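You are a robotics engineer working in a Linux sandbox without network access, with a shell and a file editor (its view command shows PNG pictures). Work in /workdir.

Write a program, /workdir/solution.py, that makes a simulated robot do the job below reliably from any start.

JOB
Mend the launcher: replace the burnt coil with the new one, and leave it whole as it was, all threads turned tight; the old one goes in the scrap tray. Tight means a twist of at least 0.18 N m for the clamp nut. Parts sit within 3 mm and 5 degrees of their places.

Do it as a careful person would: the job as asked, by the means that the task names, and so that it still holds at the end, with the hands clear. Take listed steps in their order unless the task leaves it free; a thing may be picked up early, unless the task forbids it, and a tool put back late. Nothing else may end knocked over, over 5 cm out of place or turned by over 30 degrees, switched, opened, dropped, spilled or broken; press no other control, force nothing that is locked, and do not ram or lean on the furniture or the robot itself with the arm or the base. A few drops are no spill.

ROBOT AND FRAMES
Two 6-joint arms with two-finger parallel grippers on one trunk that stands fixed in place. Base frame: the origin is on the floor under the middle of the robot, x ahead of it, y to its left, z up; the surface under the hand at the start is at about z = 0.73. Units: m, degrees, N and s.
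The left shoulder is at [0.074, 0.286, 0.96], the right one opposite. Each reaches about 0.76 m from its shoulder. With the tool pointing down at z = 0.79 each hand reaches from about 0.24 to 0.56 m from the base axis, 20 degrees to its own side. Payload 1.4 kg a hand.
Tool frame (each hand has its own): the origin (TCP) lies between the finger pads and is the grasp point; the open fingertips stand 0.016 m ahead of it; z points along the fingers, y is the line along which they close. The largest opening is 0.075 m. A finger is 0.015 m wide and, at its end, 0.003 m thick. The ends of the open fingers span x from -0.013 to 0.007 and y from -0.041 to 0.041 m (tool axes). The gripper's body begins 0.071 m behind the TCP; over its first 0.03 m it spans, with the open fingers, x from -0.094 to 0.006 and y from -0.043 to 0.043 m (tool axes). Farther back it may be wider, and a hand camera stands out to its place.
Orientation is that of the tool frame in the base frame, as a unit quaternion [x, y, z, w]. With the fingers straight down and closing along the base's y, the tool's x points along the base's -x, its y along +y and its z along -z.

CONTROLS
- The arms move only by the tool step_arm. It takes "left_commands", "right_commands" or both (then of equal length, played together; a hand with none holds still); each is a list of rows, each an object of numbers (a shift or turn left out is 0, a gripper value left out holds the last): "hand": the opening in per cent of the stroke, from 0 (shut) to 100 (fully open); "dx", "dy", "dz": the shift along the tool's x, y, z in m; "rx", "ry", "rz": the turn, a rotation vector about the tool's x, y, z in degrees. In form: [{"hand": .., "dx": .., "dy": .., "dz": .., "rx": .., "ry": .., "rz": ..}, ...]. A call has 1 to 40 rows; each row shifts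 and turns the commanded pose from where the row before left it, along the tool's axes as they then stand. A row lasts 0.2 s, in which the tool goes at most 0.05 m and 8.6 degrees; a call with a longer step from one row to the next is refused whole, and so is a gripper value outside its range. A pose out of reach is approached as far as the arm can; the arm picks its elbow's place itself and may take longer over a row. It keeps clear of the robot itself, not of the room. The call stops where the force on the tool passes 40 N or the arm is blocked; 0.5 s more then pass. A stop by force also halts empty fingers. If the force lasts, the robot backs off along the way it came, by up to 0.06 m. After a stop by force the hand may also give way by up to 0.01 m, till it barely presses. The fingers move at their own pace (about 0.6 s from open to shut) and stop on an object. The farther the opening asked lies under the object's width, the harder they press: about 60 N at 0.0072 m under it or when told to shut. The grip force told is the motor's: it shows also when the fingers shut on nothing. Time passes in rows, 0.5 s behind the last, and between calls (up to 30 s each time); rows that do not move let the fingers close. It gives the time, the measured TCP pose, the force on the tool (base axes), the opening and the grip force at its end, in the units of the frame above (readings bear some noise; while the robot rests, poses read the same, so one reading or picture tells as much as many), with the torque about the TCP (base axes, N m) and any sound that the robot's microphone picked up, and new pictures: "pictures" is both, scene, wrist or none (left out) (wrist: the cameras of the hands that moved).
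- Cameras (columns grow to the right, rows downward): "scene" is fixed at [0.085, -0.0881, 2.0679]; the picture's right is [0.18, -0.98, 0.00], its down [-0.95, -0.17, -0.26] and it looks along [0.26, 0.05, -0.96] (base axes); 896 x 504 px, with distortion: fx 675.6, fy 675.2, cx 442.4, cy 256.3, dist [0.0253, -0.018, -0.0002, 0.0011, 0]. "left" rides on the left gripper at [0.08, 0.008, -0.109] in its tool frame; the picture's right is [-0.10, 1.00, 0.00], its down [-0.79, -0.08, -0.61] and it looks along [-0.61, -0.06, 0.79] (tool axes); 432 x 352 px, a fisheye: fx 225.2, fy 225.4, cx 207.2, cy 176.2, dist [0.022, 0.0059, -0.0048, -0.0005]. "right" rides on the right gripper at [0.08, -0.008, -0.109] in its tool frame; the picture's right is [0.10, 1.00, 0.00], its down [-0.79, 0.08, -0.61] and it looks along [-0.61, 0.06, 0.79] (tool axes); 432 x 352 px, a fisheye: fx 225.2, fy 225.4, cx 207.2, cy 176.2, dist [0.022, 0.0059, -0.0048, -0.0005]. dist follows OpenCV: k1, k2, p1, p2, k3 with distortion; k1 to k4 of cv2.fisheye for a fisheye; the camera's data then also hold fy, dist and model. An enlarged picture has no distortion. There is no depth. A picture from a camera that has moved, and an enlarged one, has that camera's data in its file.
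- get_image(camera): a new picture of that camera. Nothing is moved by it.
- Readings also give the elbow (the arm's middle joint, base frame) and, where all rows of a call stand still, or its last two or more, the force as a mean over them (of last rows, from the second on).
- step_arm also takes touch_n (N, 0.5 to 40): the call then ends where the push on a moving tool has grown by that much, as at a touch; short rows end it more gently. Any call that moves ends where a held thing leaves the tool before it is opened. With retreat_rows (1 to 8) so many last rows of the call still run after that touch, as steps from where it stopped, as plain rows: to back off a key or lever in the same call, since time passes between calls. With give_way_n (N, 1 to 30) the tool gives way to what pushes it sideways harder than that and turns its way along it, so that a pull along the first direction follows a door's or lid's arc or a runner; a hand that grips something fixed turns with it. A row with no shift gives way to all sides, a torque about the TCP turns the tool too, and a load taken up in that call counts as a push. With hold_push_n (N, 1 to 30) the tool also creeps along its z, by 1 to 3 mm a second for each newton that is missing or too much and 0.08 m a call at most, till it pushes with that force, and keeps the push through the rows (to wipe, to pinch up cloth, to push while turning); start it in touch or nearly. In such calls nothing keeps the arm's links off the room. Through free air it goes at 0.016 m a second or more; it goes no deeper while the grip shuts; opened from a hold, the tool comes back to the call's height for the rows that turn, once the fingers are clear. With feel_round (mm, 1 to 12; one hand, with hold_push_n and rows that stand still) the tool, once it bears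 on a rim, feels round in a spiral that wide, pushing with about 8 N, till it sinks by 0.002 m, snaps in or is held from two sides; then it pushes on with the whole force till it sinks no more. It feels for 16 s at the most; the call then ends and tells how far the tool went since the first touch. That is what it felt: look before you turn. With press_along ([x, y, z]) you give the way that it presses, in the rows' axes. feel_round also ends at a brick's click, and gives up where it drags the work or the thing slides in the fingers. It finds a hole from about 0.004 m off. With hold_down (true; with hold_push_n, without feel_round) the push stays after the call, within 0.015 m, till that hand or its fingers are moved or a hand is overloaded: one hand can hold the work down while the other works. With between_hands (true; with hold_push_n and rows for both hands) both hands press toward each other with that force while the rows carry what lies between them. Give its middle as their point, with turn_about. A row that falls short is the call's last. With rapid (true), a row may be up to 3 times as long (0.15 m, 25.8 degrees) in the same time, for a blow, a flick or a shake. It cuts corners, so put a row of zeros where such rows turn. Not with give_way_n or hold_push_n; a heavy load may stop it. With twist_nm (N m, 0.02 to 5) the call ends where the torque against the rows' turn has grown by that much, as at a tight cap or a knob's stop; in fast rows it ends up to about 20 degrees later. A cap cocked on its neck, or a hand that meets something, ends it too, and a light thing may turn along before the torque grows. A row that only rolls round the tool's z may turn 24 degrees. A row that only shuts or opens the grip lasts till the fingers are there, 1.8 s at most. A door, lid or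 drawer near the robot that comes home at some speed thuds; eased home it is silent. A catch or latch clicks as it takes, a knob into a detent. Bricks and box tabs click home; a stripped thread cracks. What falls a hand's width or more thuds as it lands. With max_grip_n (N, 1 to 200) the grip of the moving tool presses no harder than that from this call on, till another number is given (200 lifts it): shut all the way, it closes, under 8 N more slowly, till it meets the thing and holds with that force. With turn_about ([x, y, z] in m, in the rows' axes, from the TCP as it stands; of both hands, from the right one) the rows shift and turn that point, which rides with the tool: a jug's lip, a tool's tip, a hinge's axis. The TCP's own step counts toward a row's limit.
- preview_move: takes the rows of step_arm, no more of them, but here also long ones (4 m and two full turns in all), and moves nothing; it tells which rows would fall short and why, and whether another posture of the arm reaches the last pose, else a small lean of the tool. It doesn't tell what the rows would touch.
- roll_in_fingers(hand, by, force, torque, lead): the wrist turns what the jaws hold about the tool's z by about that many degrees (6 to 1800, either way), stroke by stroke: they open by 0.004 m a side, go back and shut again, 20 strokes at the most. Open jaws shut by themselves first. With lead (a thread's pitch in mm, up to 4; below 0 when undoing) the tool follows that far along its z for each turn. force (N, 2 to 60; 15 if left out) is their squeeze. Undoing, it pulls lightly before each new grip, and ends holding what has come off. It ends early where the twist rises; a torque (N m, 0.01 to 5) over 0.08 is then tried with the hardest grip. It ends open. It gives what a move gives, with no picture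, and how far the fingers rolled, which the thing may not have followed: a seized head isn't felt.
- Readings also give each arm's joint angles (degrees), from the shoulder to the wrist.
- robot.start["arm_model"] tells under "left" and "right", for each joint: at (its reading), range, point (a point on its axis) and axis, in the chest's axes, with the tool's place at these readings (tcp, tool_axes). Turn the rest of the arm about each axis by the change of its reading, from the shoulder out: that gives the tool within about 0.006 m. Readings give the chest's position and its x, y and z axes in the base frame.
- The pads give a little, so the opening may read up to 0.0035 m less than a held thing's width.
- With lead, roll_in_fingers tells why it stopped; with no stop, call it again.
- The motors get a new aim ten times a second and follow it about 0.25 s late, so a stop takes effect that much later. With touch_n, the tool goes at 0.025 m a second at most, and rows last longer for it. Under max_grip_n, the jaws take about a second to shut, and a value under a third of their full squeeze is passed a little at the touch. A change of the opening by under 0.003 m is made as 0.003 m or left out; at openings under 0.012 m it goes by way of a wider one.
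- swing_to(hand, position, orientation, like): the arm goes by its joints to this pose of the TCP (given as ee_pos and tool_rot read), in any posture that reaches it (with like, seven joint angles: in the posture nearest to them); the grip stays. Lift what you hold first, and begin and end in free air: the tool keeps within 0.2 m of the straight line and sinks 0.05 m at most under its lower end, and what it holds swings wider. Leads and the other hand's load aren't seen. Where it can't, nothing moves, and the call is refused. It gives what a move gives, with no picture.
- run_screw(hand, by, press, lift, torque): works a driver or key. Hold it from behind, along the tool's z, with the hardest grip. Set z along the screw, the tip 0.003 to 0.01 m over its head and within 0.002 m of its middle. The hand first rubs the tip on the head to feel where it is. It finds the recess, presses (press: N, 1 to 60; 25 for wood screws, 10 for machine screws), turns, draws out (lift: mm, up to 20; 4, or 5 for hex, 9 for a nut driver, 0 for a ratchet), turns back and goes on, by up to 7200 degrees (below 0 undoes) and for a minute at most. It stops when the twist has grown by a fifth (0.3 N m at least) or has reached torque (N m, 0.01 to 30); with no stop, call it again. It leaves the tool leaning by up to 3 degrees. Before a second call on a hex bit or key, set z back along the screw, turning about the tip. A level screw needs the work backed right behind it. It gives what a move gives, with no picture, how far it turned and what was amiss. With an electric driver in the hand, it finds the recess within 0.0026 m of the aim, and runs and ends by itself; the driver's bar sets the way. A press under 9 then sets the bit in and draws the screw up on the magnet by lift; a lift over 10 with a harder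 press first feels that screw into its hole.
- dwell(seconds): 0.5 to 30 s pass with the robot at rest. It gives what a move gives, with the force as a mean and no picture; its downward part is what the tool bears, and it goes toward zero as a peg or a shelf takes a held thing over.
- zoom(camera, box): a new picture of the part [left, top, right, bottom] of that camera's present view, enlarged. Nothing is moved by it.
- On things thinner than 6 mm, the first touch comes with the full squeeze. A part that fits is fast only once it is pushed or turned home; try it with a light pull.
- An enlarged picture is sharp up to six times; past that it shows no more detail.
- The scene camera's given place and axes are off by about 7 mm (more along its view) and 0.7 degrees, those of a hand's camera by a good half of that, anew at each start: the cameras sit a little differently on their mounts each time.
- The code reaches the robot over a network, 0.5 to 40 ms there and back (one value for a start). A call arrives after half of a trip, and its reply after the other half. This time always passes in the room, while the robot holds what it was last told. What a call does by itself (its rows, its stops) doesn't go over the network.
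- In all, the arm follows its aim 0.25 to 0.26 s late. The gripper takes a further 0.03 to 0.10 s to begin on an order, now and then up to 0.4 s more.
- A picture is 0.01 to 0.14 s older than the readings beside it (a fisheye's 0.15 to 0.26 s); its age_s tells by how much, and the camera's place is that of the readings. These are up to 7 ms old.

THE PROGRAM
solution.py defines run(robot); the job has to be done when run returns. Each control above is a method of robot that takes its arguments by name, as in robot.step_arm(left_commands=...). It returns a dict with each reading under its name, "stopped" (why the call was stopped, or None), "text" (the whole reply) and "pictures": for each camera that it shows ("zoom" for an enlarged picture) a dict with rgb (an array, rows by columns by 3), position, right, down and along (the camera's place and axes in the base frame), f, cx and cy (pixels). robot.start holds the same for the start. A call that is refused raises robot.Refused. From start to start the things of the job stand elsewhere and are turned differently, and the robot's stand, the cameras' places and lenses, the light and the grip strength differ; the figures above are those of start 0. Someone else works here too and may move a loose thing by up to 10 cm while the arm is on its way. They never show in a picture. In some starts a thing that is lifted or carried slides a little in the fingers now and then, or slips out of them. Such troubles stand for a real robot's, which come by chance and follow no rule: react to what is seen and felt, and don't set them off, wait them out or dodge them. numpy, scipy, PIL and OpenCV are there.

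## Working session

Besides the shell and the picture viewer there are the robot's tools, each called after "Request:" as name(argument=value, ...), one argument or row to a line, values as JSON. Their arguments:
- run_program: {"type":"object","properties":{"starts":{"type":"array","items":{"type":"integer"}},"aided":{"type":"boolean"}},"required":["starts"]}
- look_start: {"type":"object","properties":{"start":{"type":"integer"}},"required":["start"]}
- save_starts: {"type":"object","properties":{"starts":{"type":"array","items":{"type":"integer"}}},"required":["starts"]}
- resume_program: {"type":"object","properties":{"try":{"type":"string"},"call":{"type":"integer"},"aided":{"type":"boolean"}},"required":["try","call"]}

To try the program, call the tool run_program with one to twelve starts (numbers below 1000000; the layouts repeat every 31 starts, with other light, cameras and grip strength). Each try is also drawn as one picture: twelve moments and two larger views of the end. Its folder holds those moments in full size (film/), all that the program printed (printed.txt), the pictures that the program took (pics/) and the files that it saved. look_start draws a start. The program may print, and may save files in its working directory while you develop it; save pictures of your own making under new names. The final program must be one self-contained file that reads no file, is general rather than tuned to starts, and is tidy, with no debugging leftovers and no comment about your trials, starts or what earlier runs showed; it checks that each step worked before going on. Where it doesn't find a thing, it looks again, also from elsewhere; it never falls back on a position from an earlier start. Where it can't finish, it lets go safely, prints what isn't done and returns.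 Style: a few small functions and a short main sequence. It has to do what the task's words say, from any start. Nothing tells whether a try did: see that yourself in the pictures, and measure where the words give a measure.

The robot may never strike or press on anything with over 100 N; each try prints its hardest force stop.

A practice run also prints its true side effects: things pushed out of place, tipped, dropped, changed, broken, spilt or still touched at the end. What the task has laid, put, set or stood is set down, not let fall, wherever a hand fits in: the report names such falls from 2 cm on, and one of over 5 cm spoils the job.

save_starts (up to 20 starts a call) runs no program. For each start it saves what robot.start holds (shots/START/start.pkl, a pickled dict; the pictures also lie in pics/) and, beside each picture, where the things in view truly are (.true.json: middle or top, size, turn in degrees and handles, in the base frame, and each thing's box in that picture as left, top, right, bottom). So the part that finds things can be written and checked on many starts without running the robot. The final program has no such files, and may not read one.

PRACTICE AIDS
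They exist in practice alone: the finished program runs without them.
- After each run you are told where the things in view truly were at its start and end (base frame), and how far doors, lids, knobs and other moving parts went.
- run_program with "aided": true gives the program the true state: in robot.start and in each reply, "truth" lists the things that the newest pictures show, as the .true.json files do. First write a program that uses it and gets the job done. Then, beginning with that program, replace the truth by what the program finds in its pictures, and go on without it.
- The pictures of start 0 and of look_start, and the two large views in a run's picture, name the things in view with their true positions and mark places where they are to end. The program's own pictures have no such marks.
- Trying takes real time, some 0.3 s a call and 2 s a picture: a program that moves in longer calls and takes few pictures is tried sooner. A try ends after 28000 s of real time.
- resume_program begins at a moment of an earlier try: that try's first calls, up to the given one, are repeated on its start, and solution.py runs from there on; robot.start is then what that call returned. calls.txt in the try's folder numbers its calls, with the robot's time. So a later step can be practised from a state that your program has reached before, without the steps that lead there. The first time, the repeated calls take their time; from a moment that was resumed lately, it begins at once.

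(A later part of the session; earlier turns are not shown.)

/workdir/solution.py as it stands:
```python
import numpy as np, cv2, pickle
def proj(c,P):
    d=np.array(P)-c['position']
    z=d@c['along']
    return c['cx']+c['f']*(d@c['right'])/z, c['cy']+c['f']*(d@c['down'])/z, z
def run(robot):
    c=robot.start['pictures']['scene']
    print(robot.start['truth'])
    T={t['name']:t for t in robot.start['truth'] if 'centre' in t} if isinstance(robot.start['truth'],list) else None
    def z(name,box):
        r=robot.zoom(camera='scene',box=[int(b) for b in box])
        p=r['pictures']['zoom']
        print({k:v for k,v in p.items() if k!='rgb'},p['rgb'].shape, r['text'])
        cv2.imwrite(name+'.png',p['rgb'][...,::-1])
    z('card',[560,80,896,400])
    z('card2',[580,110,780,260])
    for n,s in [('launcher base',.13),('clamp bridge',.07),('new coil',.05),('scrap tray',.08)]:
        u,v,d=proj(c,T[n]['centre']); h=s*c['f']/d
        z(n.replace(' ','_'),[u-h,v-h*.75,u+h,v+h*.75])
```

```bash
cd /workdir; ls -R runs/003_start1; cat runs/003_start1/calls.txt; cat > /tmp/m.py <<'E'
import cv2,sys,numpy as np
# usage: m.py out cols scale files...
out,cols,sc=sys.argv[1],int(sys.argv[2]),float(sys.argv[3])
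ims=[cv2.imread(f) for f in sys.argv[4:]]
ims=[cv2.resize(i,None,fx=sc,fy=sc,interpolation=cv2.INTER_AREA if sc<1 else cv2.INTER_CUBIC) for i in ims]
H=max(i.shape[0] for i in ims);W=max(i.shape[1] for i in ims)
P=[]
for i,f in zip(ims,sys.argv[4:]):
    p=np.zeros((H,W,3),np.uint8);p[:i.shape[0],:i.shape[1]]=i
    cv2.putText(p,f.split('/')[-1][:-4],(3,14),0,.5,(0,255,0),1);P.append(p)
while len(P)%cols:P.append(P[0]*0)
cv2.imwrite(out,np.vstack([np.hstack(P[i:i+cols]) for i in range(0,len(P),cols)]))
E
cp /tmp/m.py my/m.py; cd runs/003_start1; F=$(find . -name 'card*.png' -o -name 'launcher*.png' -o -name 'clamp*.png' -o -name 'new*.png' -o -name 'scrap*.png'); python3 /tmp/m.py /workdir/my/a.jpg 2 1 $F
```

```text
runs/003_start1:
calls.txt
card.png
card2.png
clamp_bridge.png
film
film.png
launcher_base.png
new_coil.png
pics
printed.txt
scrap_tray.png
solution.py

runs/003_start1/film:
00_0s.png
01_0s.png
02_0s.png
03_0s.png
04_0s.png
05_0s.png
06_0s.png
07_0s.png
08_0s.png
09_0s.png
10_0s.png
11_0s.png

runs/003_start1/pics:
000_left.json
000_left.png
000_right.json
000_right.png
000_scene.json
000_scene.png
001_zoom.json
001_zoom.png
002_zoom.json
002_zoom.png
003_zoom.json
003_zoom.png
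004_zoom.json
004_zoom.png
005_zoom.json
005_zoom.png
006_zoom.json
006_zoom.png
1 0.0 s zoom
2 0.1 s zoom
3 0.1 s zoom
4 0.2 s zoom
5 0.2 s zoom
6 0.3 s zoom
```

View /workdir/my/a.jpg

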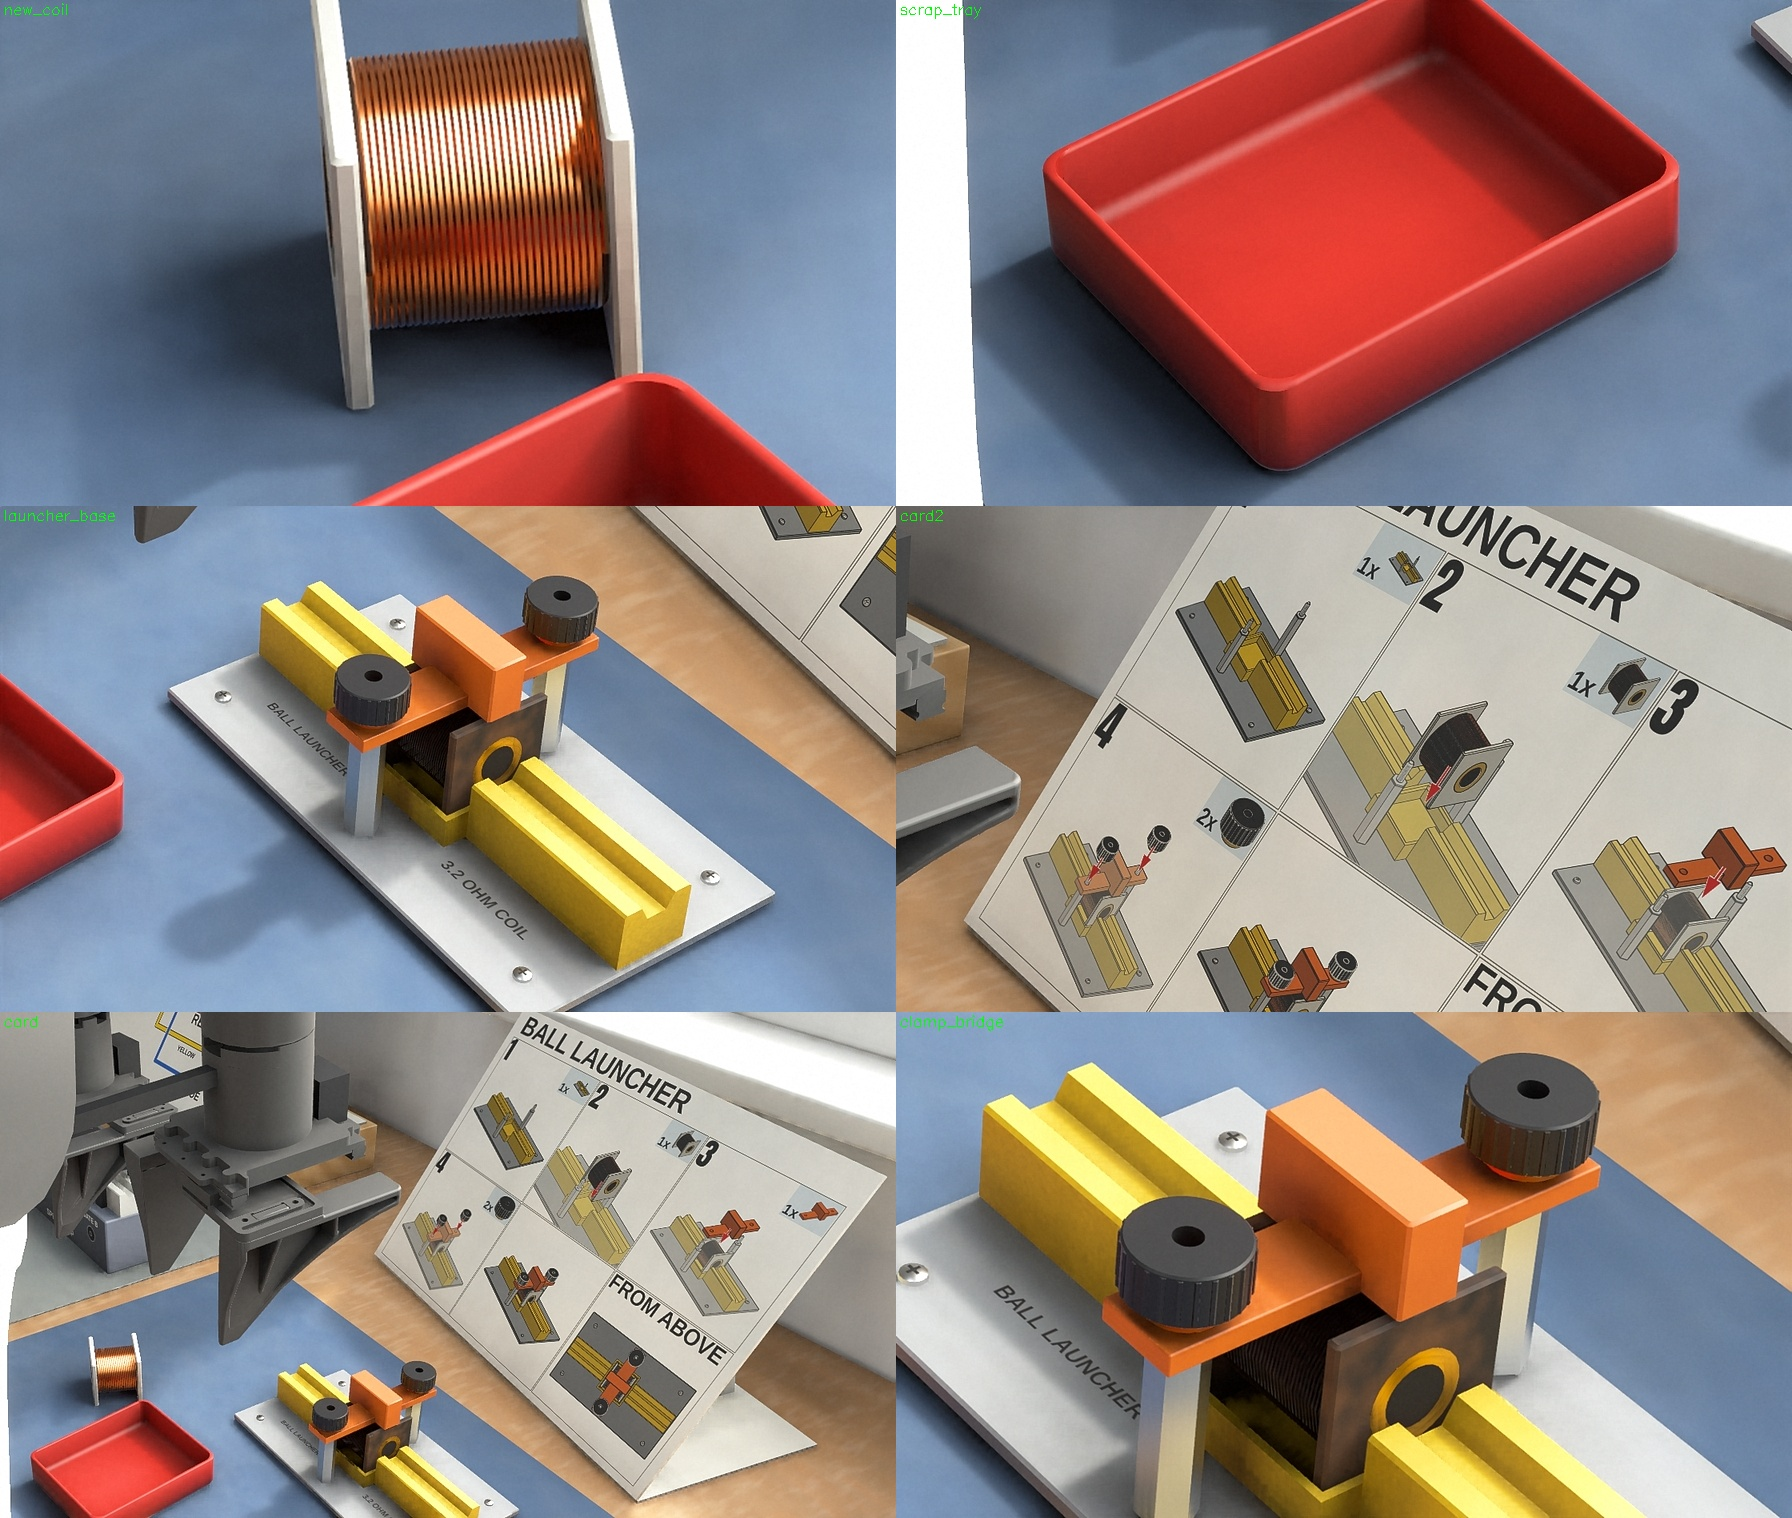

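```bash
cd /workdir; python3 my/m.py my/a.jpg 4 1.1 shots/{1,2,3,4}/pics/000_left.png shots/{1,2,3,4}/pics/000_right.png; cat > /tmp/a.py <<'E'
import json,pickle,numpy as np
from scipy.spatial.transform import Rotation as R
np.set_printoptions(precision=4,suppress=True,linewidth=200)
for s in range(0,12):
    st=pickle.load(open(f'shots/{s}/start.pkl','rb'))
    for h in ['left','right']:
        c=st['pictures'][h]; Rt=R.from_quat(st[h+'_tool_rot']).as_matrix()
        print(s,h[0],Rt.T@(c['position']-st[h+'_ee_pos']),Rt.T@c['right'],Rt.T@c['along'],c['f'],c['cx'],c['cy'],c.get('dist'),c.get('model'),c['rgb'].shape)
    c=st['pictures']['scene'];print('    ',c['f'],c['cx'],c['cy'],c.get('dist'),c.get('model'),c['rgb'].shape)
E
python3 /tmp/a.py
```

```text
0 l [ 0.0791  0.0083 -0.109 ] [-0.0976  0.9952  0.0007] [-0.6094 -0.0604  0.7904] 225.2 207.2 176.2 [ 0.022   0.0059 -0.0048 -0.0005] fisheye (352, 432, 3)
0 r [ 0.0803 -0.0078 -0.1093] [0.0969 0.9953 0.0011] [-0.6096  0.0585  0.7906] 225.2 207.2 176.2 [ 0.022   0.0059 -0.0048 -0.0005] fisheye (352, 432, 3)
     675.6 442.4 256.3 [ 0.0253 -0.018  -0.0002  0.0011  0.    ] radial (504, 896, 3)
1 l [ 0.079   0.0083 -0.1093] [-0.0962  0.9953  0.0004] [-0.6095 -0.0593  0.7907] 225.2 207.2 176.2 [ 0.022   0.0059 -0.0048 -0.0005] fisheye (352, 432, 3)
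1 r [ 0.0802 -0.008  -0.1095] [ 0.0972  0.9952 -0.0002] [-0.6076  0.0595  0.792 ] 225.2 207.2 176.2 [ 0.022   0.0059 -0.0048 -0.0005] fisheye (352, 432, 3)
     675.6 442.4 256.3 [ 0.0253 -0.018  -0.0002  0.0011  0.    ] radial (504, 896, 3)
2 l [ 0.0802  0.0066 -0.1093] [-0.0963  0.9953 -0.0003] [-0.6099 -0.0588  0.7903] 225.2 207.2 176.2 [ 0.022   0.0059 -0.0048 -0.0005] fisheye (352, 432, 3)
2 r [ 0.0802 -0.0077 -0.1092] [0.0975 0.9952 0.0011] [-0.6103  0.059   0.79  ] 225.2 207.2 176.2 [ 0.022   0.0059 -0.0048 -0.0005] fisheye (352, 432, 3)
     675.6 442.4 256.3 [ 0.0253 -0.018  -0.0002  0.0011  0.    ] radial (504, 896, 3)
3 l [ 0.0796  0.0069 -0.1094] [-0.0984  0.9951 -0.0007] [-0.6097 -0.0598  0.7904] 225.2 207.2 176.2 [ 0.022   0.0059 -0.0048 -0.0005] fisheye (352, 432, 3)
3 r [ 0.0802 -0.0076 -0.1094] [0.097  0.9953 0.0009] [-0.6094  0.0588  0.7907] 225.2 207.2 176.2 [ 0.022   0.0059 -0.0048 -0.0005] fisheye (352, 432, 3)
     675.6 442.4 256.3 [ 0.0253 -0.018  -0.0002  0.0011  0.    ] radial (504, 896, 3)
4 l [ 0.079   0.0078 -0.1095] [-0.0958  0.9954 -0.0001] [-0.6096 -0.0586  0.7906] 225.2 207.2 176.2 [ 0.022   0.0059 -0.0048 -0.0005] fisheye (352, 432, 3)
4 r [ 0.0804 -0.0075 -0.1092] [0.098  0.9952 0.0009] [-0.6101  0.0593  0.79  ] 225.2 207.2 176.2 [ 0.022   0.0059 -0.0048 -0.0005] fisheye (352, 432, 3)
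     552.1 442.4 256.3 [ 0.0253 -0.018  -0.0002  0.0011  0.    ] radial (504, 896, 3)
5 l [ 0.0793  0.0067 -0.1094] [-0.0993  0.995  -0.0011] [-0.6079 -0.0598  0.7917] 225.2 207.2 176.2 [ 0.022   0.0059 -0.0048 -0.0005] fisheye (352, 432, 3)
5 r [ 0.0801 -0.0079 -0.1094] [ 0.0963  0.9954 -0.0016] [-0.6097  0.0602  0.7904] 225.2 207.2 176.2 [ 0.022   0.0059 -0.0048 -0.0005] fisheye (352, 432, 3)
     675.6 442.4 256.3 [ 0.0253 -0.018  -0.0002  0.0011  0.    ] radial (504, 896, 3)
6 l [ 0.0808  0.007  -0.1091] [-0.0982  0.9951  0.0017] [-0.6096 -0.0615  0.7903] 225.2 207.2 176.2 [ 0.022   0.0059 -0.0048 -0.0005] fisheye (352, 432, 3)
6 r [ 0.0799 -0.0075 -0.1092] [0.098  0.9952 0.0018] [-0.6093  0.0585  0.7908] 225.2 207.2 176.2 [ 0.022   0.0059 -0.0048 -0.0005] fisheye (352, 432, 3)
     675.6 442.4 256.3 [ 0.0253 -0.018  -0.0002  0.0011  0.    ] radial (504, 896, 3)
7 l [ 0.079   0.0086 -0.1094] [-0.0958  0.9954  0.0006] [-0.6103 -0.0593  0.79  ] 225.2 207.2 176.2 [ 0.022   0.0059 -0.0048 -0.0005] fisheye (352, 432, 3)
7 r [ 0.0801 -0.0077 -0.1093] [ 0.0973  0.9953 -0.    ] [-0.6094  0.0596  0.7906] 225.2 207.2 176.2 [ 0.022   0.0059 -0.0048 -0.0005] fisheye (352, 432, 3)
     675.6 442.4 256.3 [ 0.0253 -0.018  -0.0002  0.0011  0.    ] radial (504, 896, 3)
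8 l [ 0.0799  0.0065 -0.1091] [-0.096   0.9953 -0.0001] [-0.6093 -0.0587  0.7908] 225.2 207.2 176.2 [ 0.022   0.0059 -0.0048 -0.0005] fisheye (352, 432, 3)
8 r [ 0.0799 -0.0079 -0.1092] [ 0.0968  0.9952 -0.0003] [-0.6101  0.0596  0.79  ] 225.2 207.2 176.2 [ 0.022   0.0059 -0.0048 -0.0005] fisheye (352, 432, 3)
     675.6 442.4 256.3 [ 0.0253 -0.018  -0.0002  0.0011  0.    ] radial (504, 896, 3)
9 l [ 0.0792  0.0084 -0.109 ] [-0.096   0.9953 -0.0012] [-0.6099 -0.0579  0.7903] 225.2 207.2 176.2 [ 0.022   0.0059 -0.0048 -0.0005] fisheye (352, 432, 3)
9 r [ 0.0801 -0.0078 -0.1096] [ 0.097   0.9953 -0.    ] [-0.609   0.0594  0.791 ] 225.2 207.2 176.2 [ 0.022   0.0059 -0.0048 -0.0005] fisheye (352, 432, 3)
     675.6 442.4 256.3 [ 0.0253 -0.018  -0.0002  0.0011  0.    ] radial (504, 896, 3)
10 l [ 0.0804  0.0069 -0.1094] [-0.0973  0.9953 -0.0023] [-0.6093 -0.0577  0.7909] 225.2 207.2 176.2 [ 0.022   0.0059 -0.0048 -0.0005] fisheye (352, 432, 3)
10 r [ 0.0801 -0.008  -0.1095] [ 0.0956  0.9953 -0.0033] [-0.608   0.0611  0.7915] 225.2 207.2 176.2 [ 0.022   0.0059 -0.0048 -0.0005] fisheye (352, 432, 3)
     675.6 442.4 256.3 [ 0.0253 -0.018  -0.0002  0.0011  0.    ] radial (504, 896, 3)
11 l [ 0.0794  0.0071 -0.109 ] [-0.096   0.9954  0.0014] [-0.6095 -0.06    0.7904] 225.2 207.2 176.2 [ 0.022   0.0059 -0.0048 -0.0005] fisheye (352, 432, 3)
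11 r [ 0.0801 -0.0078 -0.1095] [0.0958 0.9954 0.0032] [-0.6086  0.0561  0.7915] 225.2 207.2 176.2 [ 0.022   0.0059 -0.0048 -0.0005] fisheye (352, 432, 3)
     675.6 442.4 256.3 [ 0.0253 -0.018  -0.0002  0.0011  0.    ] radial (504, 896, 3)
```

View /workdir/my/a.jpg

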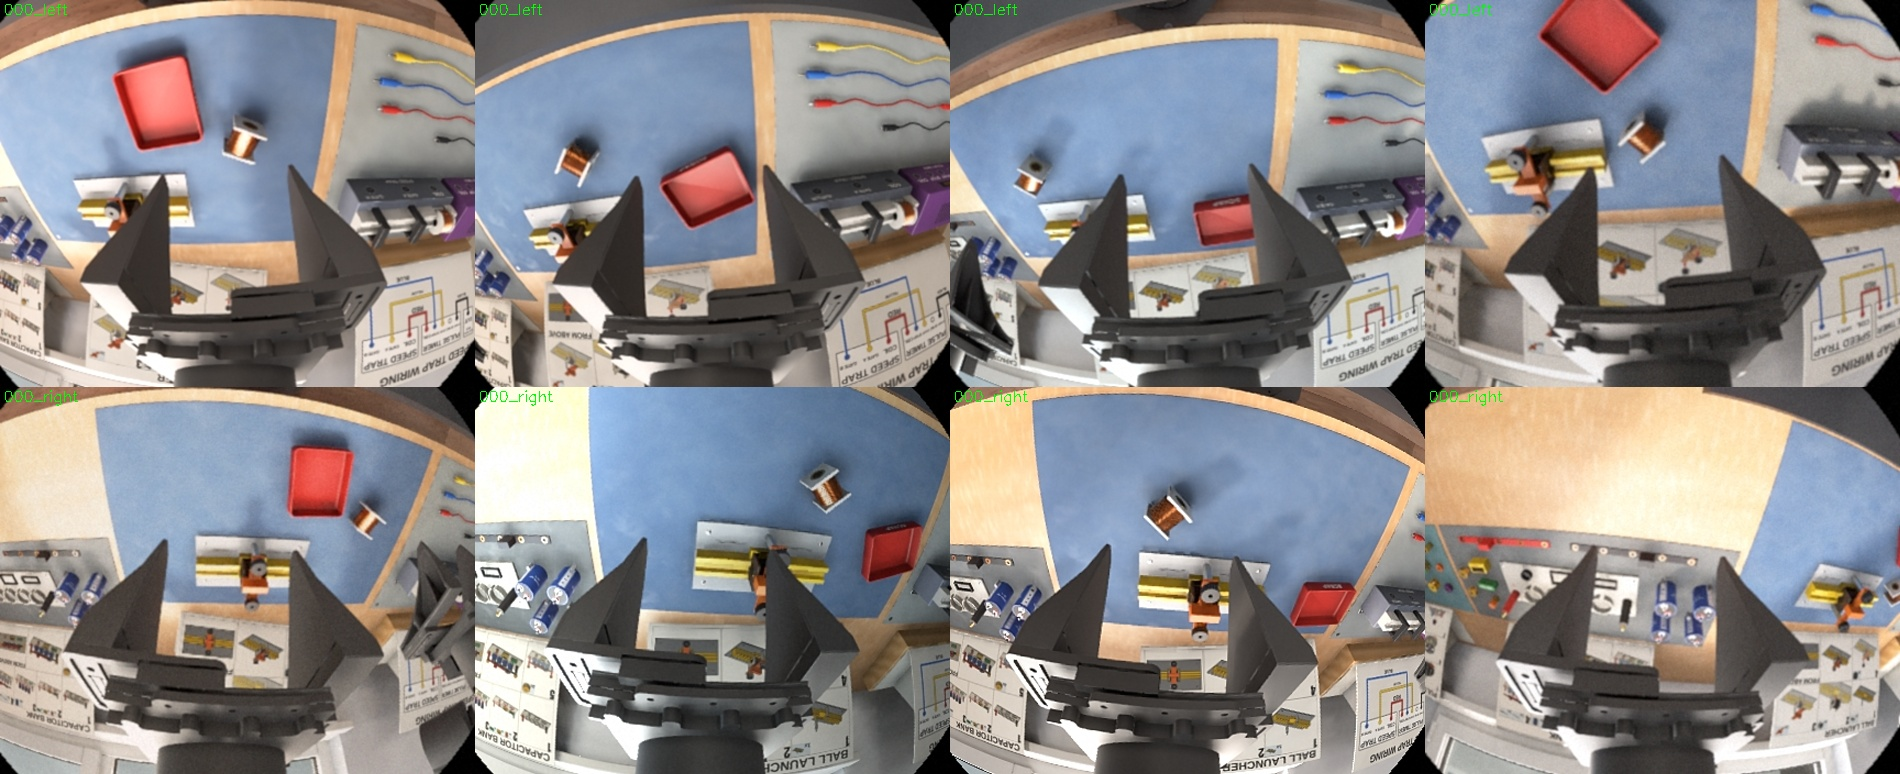

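```bash
cd /workdir; cat > my/kin.py <<'E'
import numpy as np
from scipy.spatial.transform import Rotation as R
from scipy.optimize import least_squares
def fk(m,q,chest=np.array([0,0,.96])):
    T=np.eye(4)
    for i in range(7):
        a=np.array(m['axis'][i])
        if not a.any(): continue
        a=a/np.linalg.norm(a)
        r=R.from_rotvec(a*np.radians(q[i]-m['at'][i])).as_matrix()
        S=np.eye(4);S[:3,:3]=r;p=np.array(m['point'][i]);S[:3,3]=p-r@p
        T=T@S
    E=np.eye(4);E[:3,:3]=np.array(m['tool_axes']).T;E[:3,3]=m['tcp']
    T=T@E;T[:3,3]+=chest
    return T
def down(yaw):
    return R.from_euler('z',yaw,degrees=True).as_matrix()@np.diag([-1.,1,-1])
def ik(m,p,Rm,q0=None):
    idx=[0,1,3,4,5,6];rg=np.array(m['range'])[idx]
    def full(x):
        q=np.zeros(7);q[idx]=x;return q
    def f(x):
        T=fk(m,full(x));return np.r_[(T[:3,3]-p)*1000,R.from_matrix(T[:3,:3]@Rm.T).as_rotvec()*1000]
    r=least_squares(f,np.array(m['at'] if q0 is None else q0)[idx],bounds=(rg[:,0],rg[:,1]),max_nfev=40)
    return full(r.x),np.linalg.norm(r.fun)
E
cat > /tmp/a.py <<'E'
import json,pickle,numpy as np,sys
sys.path.insert(0,'my');from kin import *
np.set_printoptions(precision=3,suppress=True,linewidth=200)
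for s in range(31):
    st=pickle.load(open(f'shots/{s}/start.pkl','rb'))
    t=json.load(open(f'shots/{s}/pics/000_scene.true.json'))['things']
    T={x['name']:np.array(x['centre']) for x in t if 'centre' in x}
    r=np.array(st['arm_model']['right']['point'][0]);l=np.array(st['arm_model']['left']['point'][0])
    d=lambda a,b:round(float(np.linalg.norm((a-b)[:2])),3)
    print(s,r,l,'farnut R',d(T['launcher base']+[.046,0,0],r),'launch R/L',d(T['launcher base'],r),d(T['launcher base'],l),'coil',d(T['new coil'],r),d(T['new coil'],l),'tray',d(T['scrap tray'],r),d(T['scrap tray'],l))
st=pickle.load(open(f'shots/5/start.pkl','rb'));m=st['arm_model']['right']
for yaw in range(-140,141,20):
    print(yaw,*ik(m,np.array([.606,-.22,.812]),down(yaw)))
E
python3 /tmp/a.py
```

```text
0 [ 0.06  -0.3   -0.041] [ 0.06   0.3   -0.041] farnut R 0.465 launch R/L 0.421 0.617 coil 0.558 0.327 tray 0.588 0.469
1 [ 0.06  -0.3   -0.041] [ 0.06   0.3   -0.041] farnut R 0.547 launch R/L 0.505 0.583 coil 0.541 0.361 tray 0.418 0.384
2 [ 0.06  -0.3   -0.041] [ 0.06   0.3   -0.041] farnut R 0.465 launch R/L 0.421 0.617 coil 0.322 0.483 tray 0.511 0.409
3 [ 0.06  -0.3   -0.041] [ 0.06   0.3   -0.041] farnut R 0.513 launch R/L 0.468 0.651 coil 0.315 0.62 tray 0.606 0.512
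4 [ 0.06  -0.3   -0.041] [ 0.06   0.3   -0.041] farnut R 0.527 launch R/L 0.488 0.512 coil 0.578 0.393 tray 0.466 0.291
5 [ 0.06  -0.3   -0.041] [ 0.06   0.3   -0.041] farnut R 0.552 launch R/L 0.506 0.721 coil 0.354 0.632 tray 0.587 0.507
6 [ 0.06  -0.3   -0.041] [ 0.06   0.3   -0.041] farnut R 0.513 launch R/L 0.468 0.651 coil 0.354 0.605 tray 0.401 0.4
7 [ 0.06  -0.3   -0.041] [ 0.06   0.3   -0.041] farnut R 0.481 launch R/L 0.439 0.58 coil 0.322 0.496 tray 0.493 0.371
8 [ 0.06  -0.3   -0.041] [ 0.06   0.3   -0.041] farnut R 0.547 launch R/L 0.505 0.583 coil 0.594 0.354 tray 0.43 0.343
9 [ 0.06  -0.3   -0.041] [ 0.06   0.3   -0.041] farnut R 0.465 launch R/L 0.421 0.617 coil 0.38 0.423 tray 0.529 0.444
10 [ 0.06  -0.3   -0.041] [ 0.06   0.3   -0.041] farnut R 0.502 launch R/L 0.461 0.545 coil 0.472 0.315 tray 0.634 0.427
11 [ 0.06  -0.3   -0.041] [ 0.06   0.3   -0.041] farnut R 0.502 launch R/L 0.457 0.688 coil 0.361 0.496 tray 0.55 0.564
12 [ 0.06  -0.3   -0.041] [ 0.06   0.3   -0.041] farnut R 0.502 launch R/L 0.457 0.688 coil 0.342 0.448 tray 0.565 0.59
13 [ 0.06  -0.3   -0.041] [ 0.06   0.3   -0.041] farnut R 0.481 launch R/L 0.439 0.58 coil 0.404 0.392 tray 0.572 0.428
14 [ 0.06  -0.3   -0.041] [ 0.06   0.3   -0.041] farnut R 0.481 launch R/L 0.439 0.58 coil 0.467 0.349 tray 0.633 0.496
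15 [ 0.06  -0.3   -0.041] [ 0.06   0.3   -0.041] farnut R 0.547 launch R/L 0.505 0.583 coil 0.603 0.227 tray 0.395 0.417
16 [ 0.06  -0.3   -0.041] [ 0.06   0.3   -0.041] farnut R 0.481 launch R/L 0.439 0.58 coil 0.38 0.39 tray 0.625 0.502
17 [ 0.06  -0.3   -0.041] [ 0.06   0.3   -0.041] farnut R 0.453 launch R/L 0.408 0.656 coil 0.311 0.432 tray 0.484 0.458
18 [ 0.06  -0.3   -0.041] [ 0.06   0.3   -0.041] farnut R 0.453 launch R/L 0.408 0.656 coil 0.274 0.52 tray 0.424 0.45
19 [ 0.06  -0.3   -0.041] [ 0.06   0.3   -0.041] farnut R 0.502 launch R/L 0.461 0.545 coil 0.674 0.404 tray 0.565 0.387
20 [ 0.06  -0.3   -0.041] [ 0.06   0.3   -0.041] farnut R 0.513 launch R/L 0.468 0.651 coil 0.496 0.265 tray 0.428 0.409
21 [ 0.06  -0.3   -0.041] [ 0.06   0.3   -0.041] farnut R 0.502 launch R/L 0.461 0.545 coil 0.4 0.367 tray 0.549 0.318
22 [ 0.06  -0.3   -0.041] [ 0.06   0.3   -0.041] farnut R 0.513 launch R/L 0.468 0.651 coil 0.381 0.449 tray 0.536 0.439
23 [ 0.06  -0.3   -0.041] [ 0.06   0.3   -0.041] farnut R 0.502 launch R/L 0.457 0.688 coil 0.454 0.305 tray 0.472 0.475
24 [ 0.06  -0.3   -0.041] [ 0.06   0.3   -0.041] farnut R 0.527 launch R/L 0.488 0.512 coil 0.466 0.243 tray 0.642 0.439
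25 [ 0.06  -0.3   -0.041] [ 0.06   0.3   -0.041] farnut R 0.513 launch R/L 0.468 0.651 coil 0.524 0.317 tray 0.569 0.496
26 [ 0.06  -0.3   -0.041] [ 0.06   0.3   -0.041] farnut R 0.481 launch R/L 0.439 0.58 coil 0.532 0.365 tray 0.356 0.39
27 [ 0.06  -0.3   -0.041] [ 0.06   0.3   -0.041] farnut R 0.547 launch R/L 0.505 0.583 coil 0.586 0.251 tray 0.64 0.421
28 [ 0.06  -0.3   -0.041] [ 0.06   0.3   -0.041] farnut R 0.481 launch R/L 0.439 0.58 coil 0.291 0.435 tray 0.571 0.445
29 [ 0.06  -0.3   -0.041] [ 0.06   0.3   -0.041] farnut R 0.481 launch R/L 0.439 0.58 coil 0.529 0.418 tray 0.324 0.453
30 [ 0.06  -0.3   -0.041] [ 0.06   0.3   -0.041] farnut R 0.481 launch R/L 0.439 0.58 coil 0.311 0.515 tray 0.373 0.355
-140 [-16.596  54.705   0.     63.154  62.225  88.21  118.   ] 213.0495056610961
-120 [ -0.586  73.271   0.     26.846  79.888  89.566 118.   ] 52.18485994511968
-100 [  3.882  79.912   0.     13.776  86.162  89.993 103.911] 11.240752213202251
-80 [ 3.775 80.175  0.    13.776 85.708 89.987 83.839] 25.87168483492011
-60 [ 4.204 80.406  0.    13.775 85.295 89.983 64.293] 39.98993312162817
-40 [ 5.086 80.587  0.    13.775 84.962 89.983 45.177] 51.98961644835933
-20 [ 6.303 80.708  0.    13.775 84.732 89.987 26.37 ] 60.58271610582381
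0 [ 7.721 80.766  0.    13.775 84.619 89.994  7.744] 64.88452538388617
20 [  9.2    80.76    0.     13.777  84.629  90.001 -10.829] 64.4627856315254
40 [ 10.593  80.691   0.     13.776  84.763  90.008 -29.477] 59.35957682171698
60 [ 11.76   80.559   0.     13.775  85.013  90.011 -48.329] 50.089238077223605
80 [ 12.569  80.369   0.     13.775  85.364  90.01  -67.513] 37.61203688870425
100 [ 12.909  80.13    0.     13.775  85.787  90.006 -87.146] 23.279496717496425
120 [  12.702   79.865    0.      13.776   86.243   90.    -107.317] 8.741032870684103
140 [  19.848   69.809    0.      33.781   76.422   90.656 -118.   ] 79.72666049541017
```

```bash
cd /workdir
cat > my/lib0.py <<'E'
import numpy as np, cv2, pickle
from scipy.spatial.transform import Rotation as Rot
np.set_printoptions(precision=4,suppress=True,linewidth=200)
LOG=[]
def tool(yaw,tilt):
    return Rot.from_euler('ZY',[yaw,-tilt],degrees=True).as_matrix()@np.diag([-1.,1,-1])
class Arm:
    def __init__(s,robot,side):
        s.r=robot;s.side=side;s.take(robot.start);s.cp,s.cR=s.p.copy(),s.R.copy()
    def take(s,o):
        s.o=o;k=s.side
        s.p=np.array(o[k+'_ee_pos']);s.R=Rot.from_quat(o[k+'_tool_rot']).as_matrix()
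        s.f=np.array(o[k+'_contact_force']);s.m=np.array(o[k+'_moment']);s.w=o[k+'_gripper_width'];s.q=np.array(o[k+'_joint angles']);s.g=o[k+'_grasp_force']
    def path(s,poses,hand=None,tag='',**kw):
        rows=[]
        for p,R in poses:
            d=s.cR.T@(p-s.cp);r=Rot.from_matrix(s.cR.T@R).as_rotvec(degrees=True)
            row=dict(zip(['dx','dy','dz','rx','ry','rz'],map(float,np.r_[d,r])))
            if hand is not None: row['hand']=hand
            rows.append(row);s.cp,s.cR=np.array(p),R
        o=s.r.step_arm(**{s.side+'_commands':rows},**kw);s.take(o)
        LOG.append(dict(kind='move',tag=tag,cp=s.cp,cR=s.cR,o={k:v for k,v in o.items() if k!='pictures'}))
        print(f"{tag} t={o['t']:.1f} p={s.p} err={np.round((s.p-s.cp)*1000,1)} rerr={np.round(Rot.from_matrix(s.R@s.cR.T).as_rotvec(degrees=True),1)} f={s.f} m={s.m} w={s.w} g={s.g} {o['stopped']}")
        return o
    def go(s,p,R=None,v=.03,w=8,still=0,**kw):
        p=np.array(p,float);R=s.cR if R is None else R
        rv=Rot.from_matrix(R@s.cR.T).as_rotvec()
        n=int(max(1,np.ceil(np.linalg.norm(p-s.cp)/v),np.ceil(np.degrees(np.linalg.norm(rv))/w)))
        P=[(s.cp+(p-s.cp)*i/n,Rot.from_rotvec(rv*i/n).as_matrix()@s.cR) for i in range(1,n+1)]
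        return s.path(P+[P[-1]]*still,**kw)
    def pic(s,tag,box=None,cam=None):
        cam=cam or s.side
        o=s.r.get_image(camera=cam) if box is None else s.r.zoom(camera=cam,box=[int(b) for b in box])
        c=o['pictures'][cam if box is None else 'zoom']
        LOG.append(dict(kind='pic',tag=tag,cam=cam,c=c,p=s.p,R=s.R,q=s.q,w=s.w,truth=o.get('truth')))
        cv2.imwrite(tag+'.png',c['rgb'][...,::-1])
        return o
    def scene(s,tag,P,size):
        c=s.sc
        d=np.array(P)-c['position'];z=d@c['along'];u=c['cx']+c['f']*(d@c['right'])/z;v=c['cy']+c['f']*(d@c['down'])/z;h=size*c['f']/z
        return s.pic(tag,[u-h,v-h*.5625,u+h,v+h*.5625],'scene')
def truth(o,name): return [t for t in o['truth'] if t['name']==name and 'centre' in t]
def save(): pickle.dump(LOG,open('log.pkl','wb'))
E
cat my/lib0.py > solution.py; cat >> solution.py <<'E'
def run(robot):
    a=Arm(robot,'right');a.sc=robot.start['pictures']['scene']
    L=np.array(truth(robot.start,'launcher base')[0]['centre']);L[2]=.732
    try:
        a.scene('s_all',L+[0,0,.03],.17);a.scene('s_mid',L+[0,0,.045],.09)
        o=a.go(L+[-.046,0,.17],tool(10,25),tag='above');print(o['text'])
        for i in range(3): a.go(a.cp,tag='still')
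        o=a.pic('h0');print(o['text'],o.keys())
        o=a.pic('h0z',[108,88,324,264]);print(o['text'],{k:v for k,v in o['pictures']['zoom'].items() if k!='rgb'},o['pictures']['zoom']['rgb'].shape)
        o=a.pic('h0z1',[0,0,432,352]);print(o['text'],{k:v for k,v in o['pictures']['zoom'].items() if k!='rgb'},o['pictures']['zoom']['rgb'].shape)
        o=a.pic('h0z2',[108,140,324,220]);print(o['text'],{k:v for k,v in o['pictures']['zoom'].items() if k!='rgb'},o['pictures']['zoom']['rgb'].shape)
        for ax in range(3):
            for sg in [1]*6+[-1]*8+[1]*2:
                a.go(a.cp+np.eye(3)[ax]*.002*sg,tag=f'ax{ax} {sg}')
        a.go(L+[-.046,0,.125],hand=60,tag='near')
        a.pic('h1');a.pic('h1z',[108,88,324,264]);a.scene('s1',L+[-.02,0,.1],.16)
    finally: save()
E
```

```text
(no output)
```

Request:
run_program(
  starts=[6],
  aided=true,
)

```text
start 6: the program ran to its end; ended at 40 s after 62 calls; force stops 0; side effects: none; picture: runs/004_start6/film.png
truly, at the start (base frame, m): new coil middle [0.4, -0.201, 0.755], turned -40.0 degrees; clamp bridge middle [0.51, -0.17, 0.802], turned -90.0 degrees; clamp nut middle [0.464, -0.17, 0.804], turned -90.0 degrees; clamp nut middle [0.556, -0.17, 0.804], turned -90.0 degrees; burnt coil middle [0.51, -0.17, 0.765], turned -90.0 degrees; scrap tray top [0.325, 0.001, 0.736], turned -147.0 degrees; scrap tray middle [0.325, 0.001, 0.746], turned -147.0 degrees; launcher base middle [0.51, -0.17, 0.768], turned -90.0 degrees; blue plug middle [0.292, 0.249, 0.738], turned 179.0 degrees; yellow plug middle [0.251, 0.267, 0.738], turned 1.0 degrees; red plug middle [0.335, 0.264, 0.738], turned 179.0 degrees; can capacitor middle [0.562, -0.503, 0.767], turned -120.0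 degrees
truly, at the end (base frame, m): new coil middle [0.4, -0.201, 0.755], turned -40.0 degrees; clamp bridge middle [0.51, -0.17, 0.802], turned -90.0 degrees; clamp nut middle [0.464, -0.17, 0.804], turned -90.0 degrees; clamp nut middle [0.556, -0.17, 0.804], turned -90.0 degrees; burnt coil middle [0.51, -0.17, 0.765], turned -90.0 degrees; scrap tray top [0.325, 0.001, 0.736], turned -147.0 degrees; launcher base middle [0.51, -0.17, 0.768], turned -90.0 degrees; scrap tray middle [0.325, 0.001, 0.746], turned -147.0 degrees; leaflet middle [0.77, -0.153, 0.863], turned -83.0 degrees; blue plug middle [0.292, 0.249, 0.738], turned 179.0 degrees; yellow plug middle [0.251, 0.267, 0.738], turned 1.0 degrees; red plug middle [0.335, 0.264, 0.738], turned 179.0 degrees; can capacitor middle [0.562, -0.503, 0.767], turned -120.0 degrees; can capacitor middle [0.648, -0.507, 0.767], turned -50.0 degrees; can capacitor middle [0.562, -0.579, 0.767], turned -65.0 degrees
   0.5] m=[ 0.01  0.01 -0.01] w=0.0751 g=0.0 None
ax2 1 t=27.9 p=[ 0.4649 -0.1704  0.9031] err=[ 0.9 -0.4 -0.9] rerr=[-0.3 -0.1  0.2] f=[-0.5 -1.1 -1.7] m=[-0.01 -0.01  0.  ] w=0.0751 g=0.0 None
ax2 1 t=28.6 p=[ 0.4645 -0.1706  0.9034] err=[ 0.5 -0.6 -2.6] rerr=[-0.1  0.1  0.1] f=[ 0.  -0.1 -0.7] m=[-0.04  0.02 -0.04] w=0.0751 g=0.0 None
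ax2 1 t=29.3 p=[ 0.4638 -0.1709  0.9058] err=[-0.2 -0.9 -2.2] rerr=[-0.1  0.1  0.1] f=[ 0.3 -1.2 -1.6] m=[-0.01 -0.05  0.01] w=0.0751 g=0.1 None
ax2 1 t=30.0 p=[ 0.4635 -0.1703  0.9066] err=[-0.5 -0.3 -3.4] rerr=[-0.1  0.1  0.1] f=[ 0.7  0.7 -2.1] m=[-0.02 -0.05  0.01] w=0.0751 g=0.0 None
ax2 1 t=30.7 p=[ 0.4636 -0.1698  0.9091] err=[-0.4  0.2 -2.9] rerr=[-0.1 -0.1  0.2] f=[ 0.5 -0.4 -1.5] m=[-0.02 -0.01  0.  ] w=0.0751 g=0.2 None
ax2 1 t=31.4 p=[ 0.4642 -0.1699  0.9123] err=[ 0.2  0.1 -1.7] rerr=[-0.1 -0.1  0.1] f=[-0.2 -0.3 -2. ] m=[ 0.   -0.06  0.01] w=0.0751 g=0.1 None
ax2 -1 t=32.1 p=[ 0.4644 -0.1704  0.9118] err=[ 0.4 -0.4 -0.2] rerr=[-0.2  0.1  0.1] f=[0.7 0.4 1.3] m=[-0.01 -0.02 -0.02] w=0.0751 g=0.1 None
ax2 -1 t=32.9 p=[ 0.4642 -0.1703  0.9112] err=[ 0.2 -0.3  1.2] rerr=[-0.2  0.1  0.1] f=[ 1.2 -0.3  0.6] m=[0.01 0.01 0.02] w=0.0751 g=0.0 None
ax2 -1 t=33.6 p=[ 0.4639 -0.17    0.9093] err=[-0.1  0.   1.3] rerr=[-0.2  0.1  0.1] f=[-0.2  0.6  1.2] m=[-0.02  0.04  0.  ] w=0.0751 g=0.0 None
ax2 -1 t=34.3 p=[ 0.4638 -0.1699  0.9077] err=[-0.2  0.1  1.7] rerr=[-0.2  0.1  0.2] f=[ 0.4 -0.3  1.7] m=[-0.03  0.03  0.01] w=0.0751 g=0.1 None
ax2 -1 t=35.0 p=[ 0.4629 -0.1709  0.9053] err=[-1.1 -0.9  1.3] rerr=[-0.2  0.2  0.1] f=[-2.3 -0.5  0.5] m=[-0.03  0.01  0.02] w=0.0751 g=0.1 None
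ax2 -1 t=35.7 p=[ 0.4632 -0.1708  0.9025] err=[-0.8 -0.8  0.5] rerr=[-0.2  0.1  0.1] f=[0.8 0.1 1.7] m=[-0.02  0.04  0.02] w=0.0751 g=0.1 None
ax2 -1 t=36.4 p=[ 0.464  -0.1707  0.9012] err=[ 0.  -0.7  1.2] rerr=[-0.2  0.1  0.1] f=[0.6 0.2 0.9] m=[0.   0.05 0.  ] w=0.0751 g=0.1 None
ax2 -1 t=37.1 p=[ 0.4636 -0.1702  0.8994] err=[-0.4 -0.2  1.4] rerr=[-0.2  0.1  0.1] f=[ 0.3 -0.3  0.7] m=[0.02 0.03 0.04] w=0.0751 g=0.1 None
ax2 1 t=37.8 p=[ 0.4636 -0.1699  0.8996] err=[-0.4  0.1 -0.4] rerr=[-0.2  0.1  0.1] f=[-0.4 -1.2  0.2] m=[-0.01  0.03  0.02] w=0.0751 g=0.0 None
ax2 1 t=38.5 p=[ 0.4651 -0.1706  0.9015] err=[ 1.1 -0.6 -0.5] rerr=[-0.2 -0.2  0.1] f=[-1.3 -0.4 -1.5] m=[ 0.01 -0.03 -0.01] w=0.0751 g=0.2 None
near t=39.5 p=[ 0.4626 -0.1692  0.8577] err=[-1.4  0.8  0.7] rerr=[-0.1 -0.1  0.2] f=[-0.1  0.2  2. ] m=[0.01 0.02 0.  ] w=0.045 g=0.0 None
```

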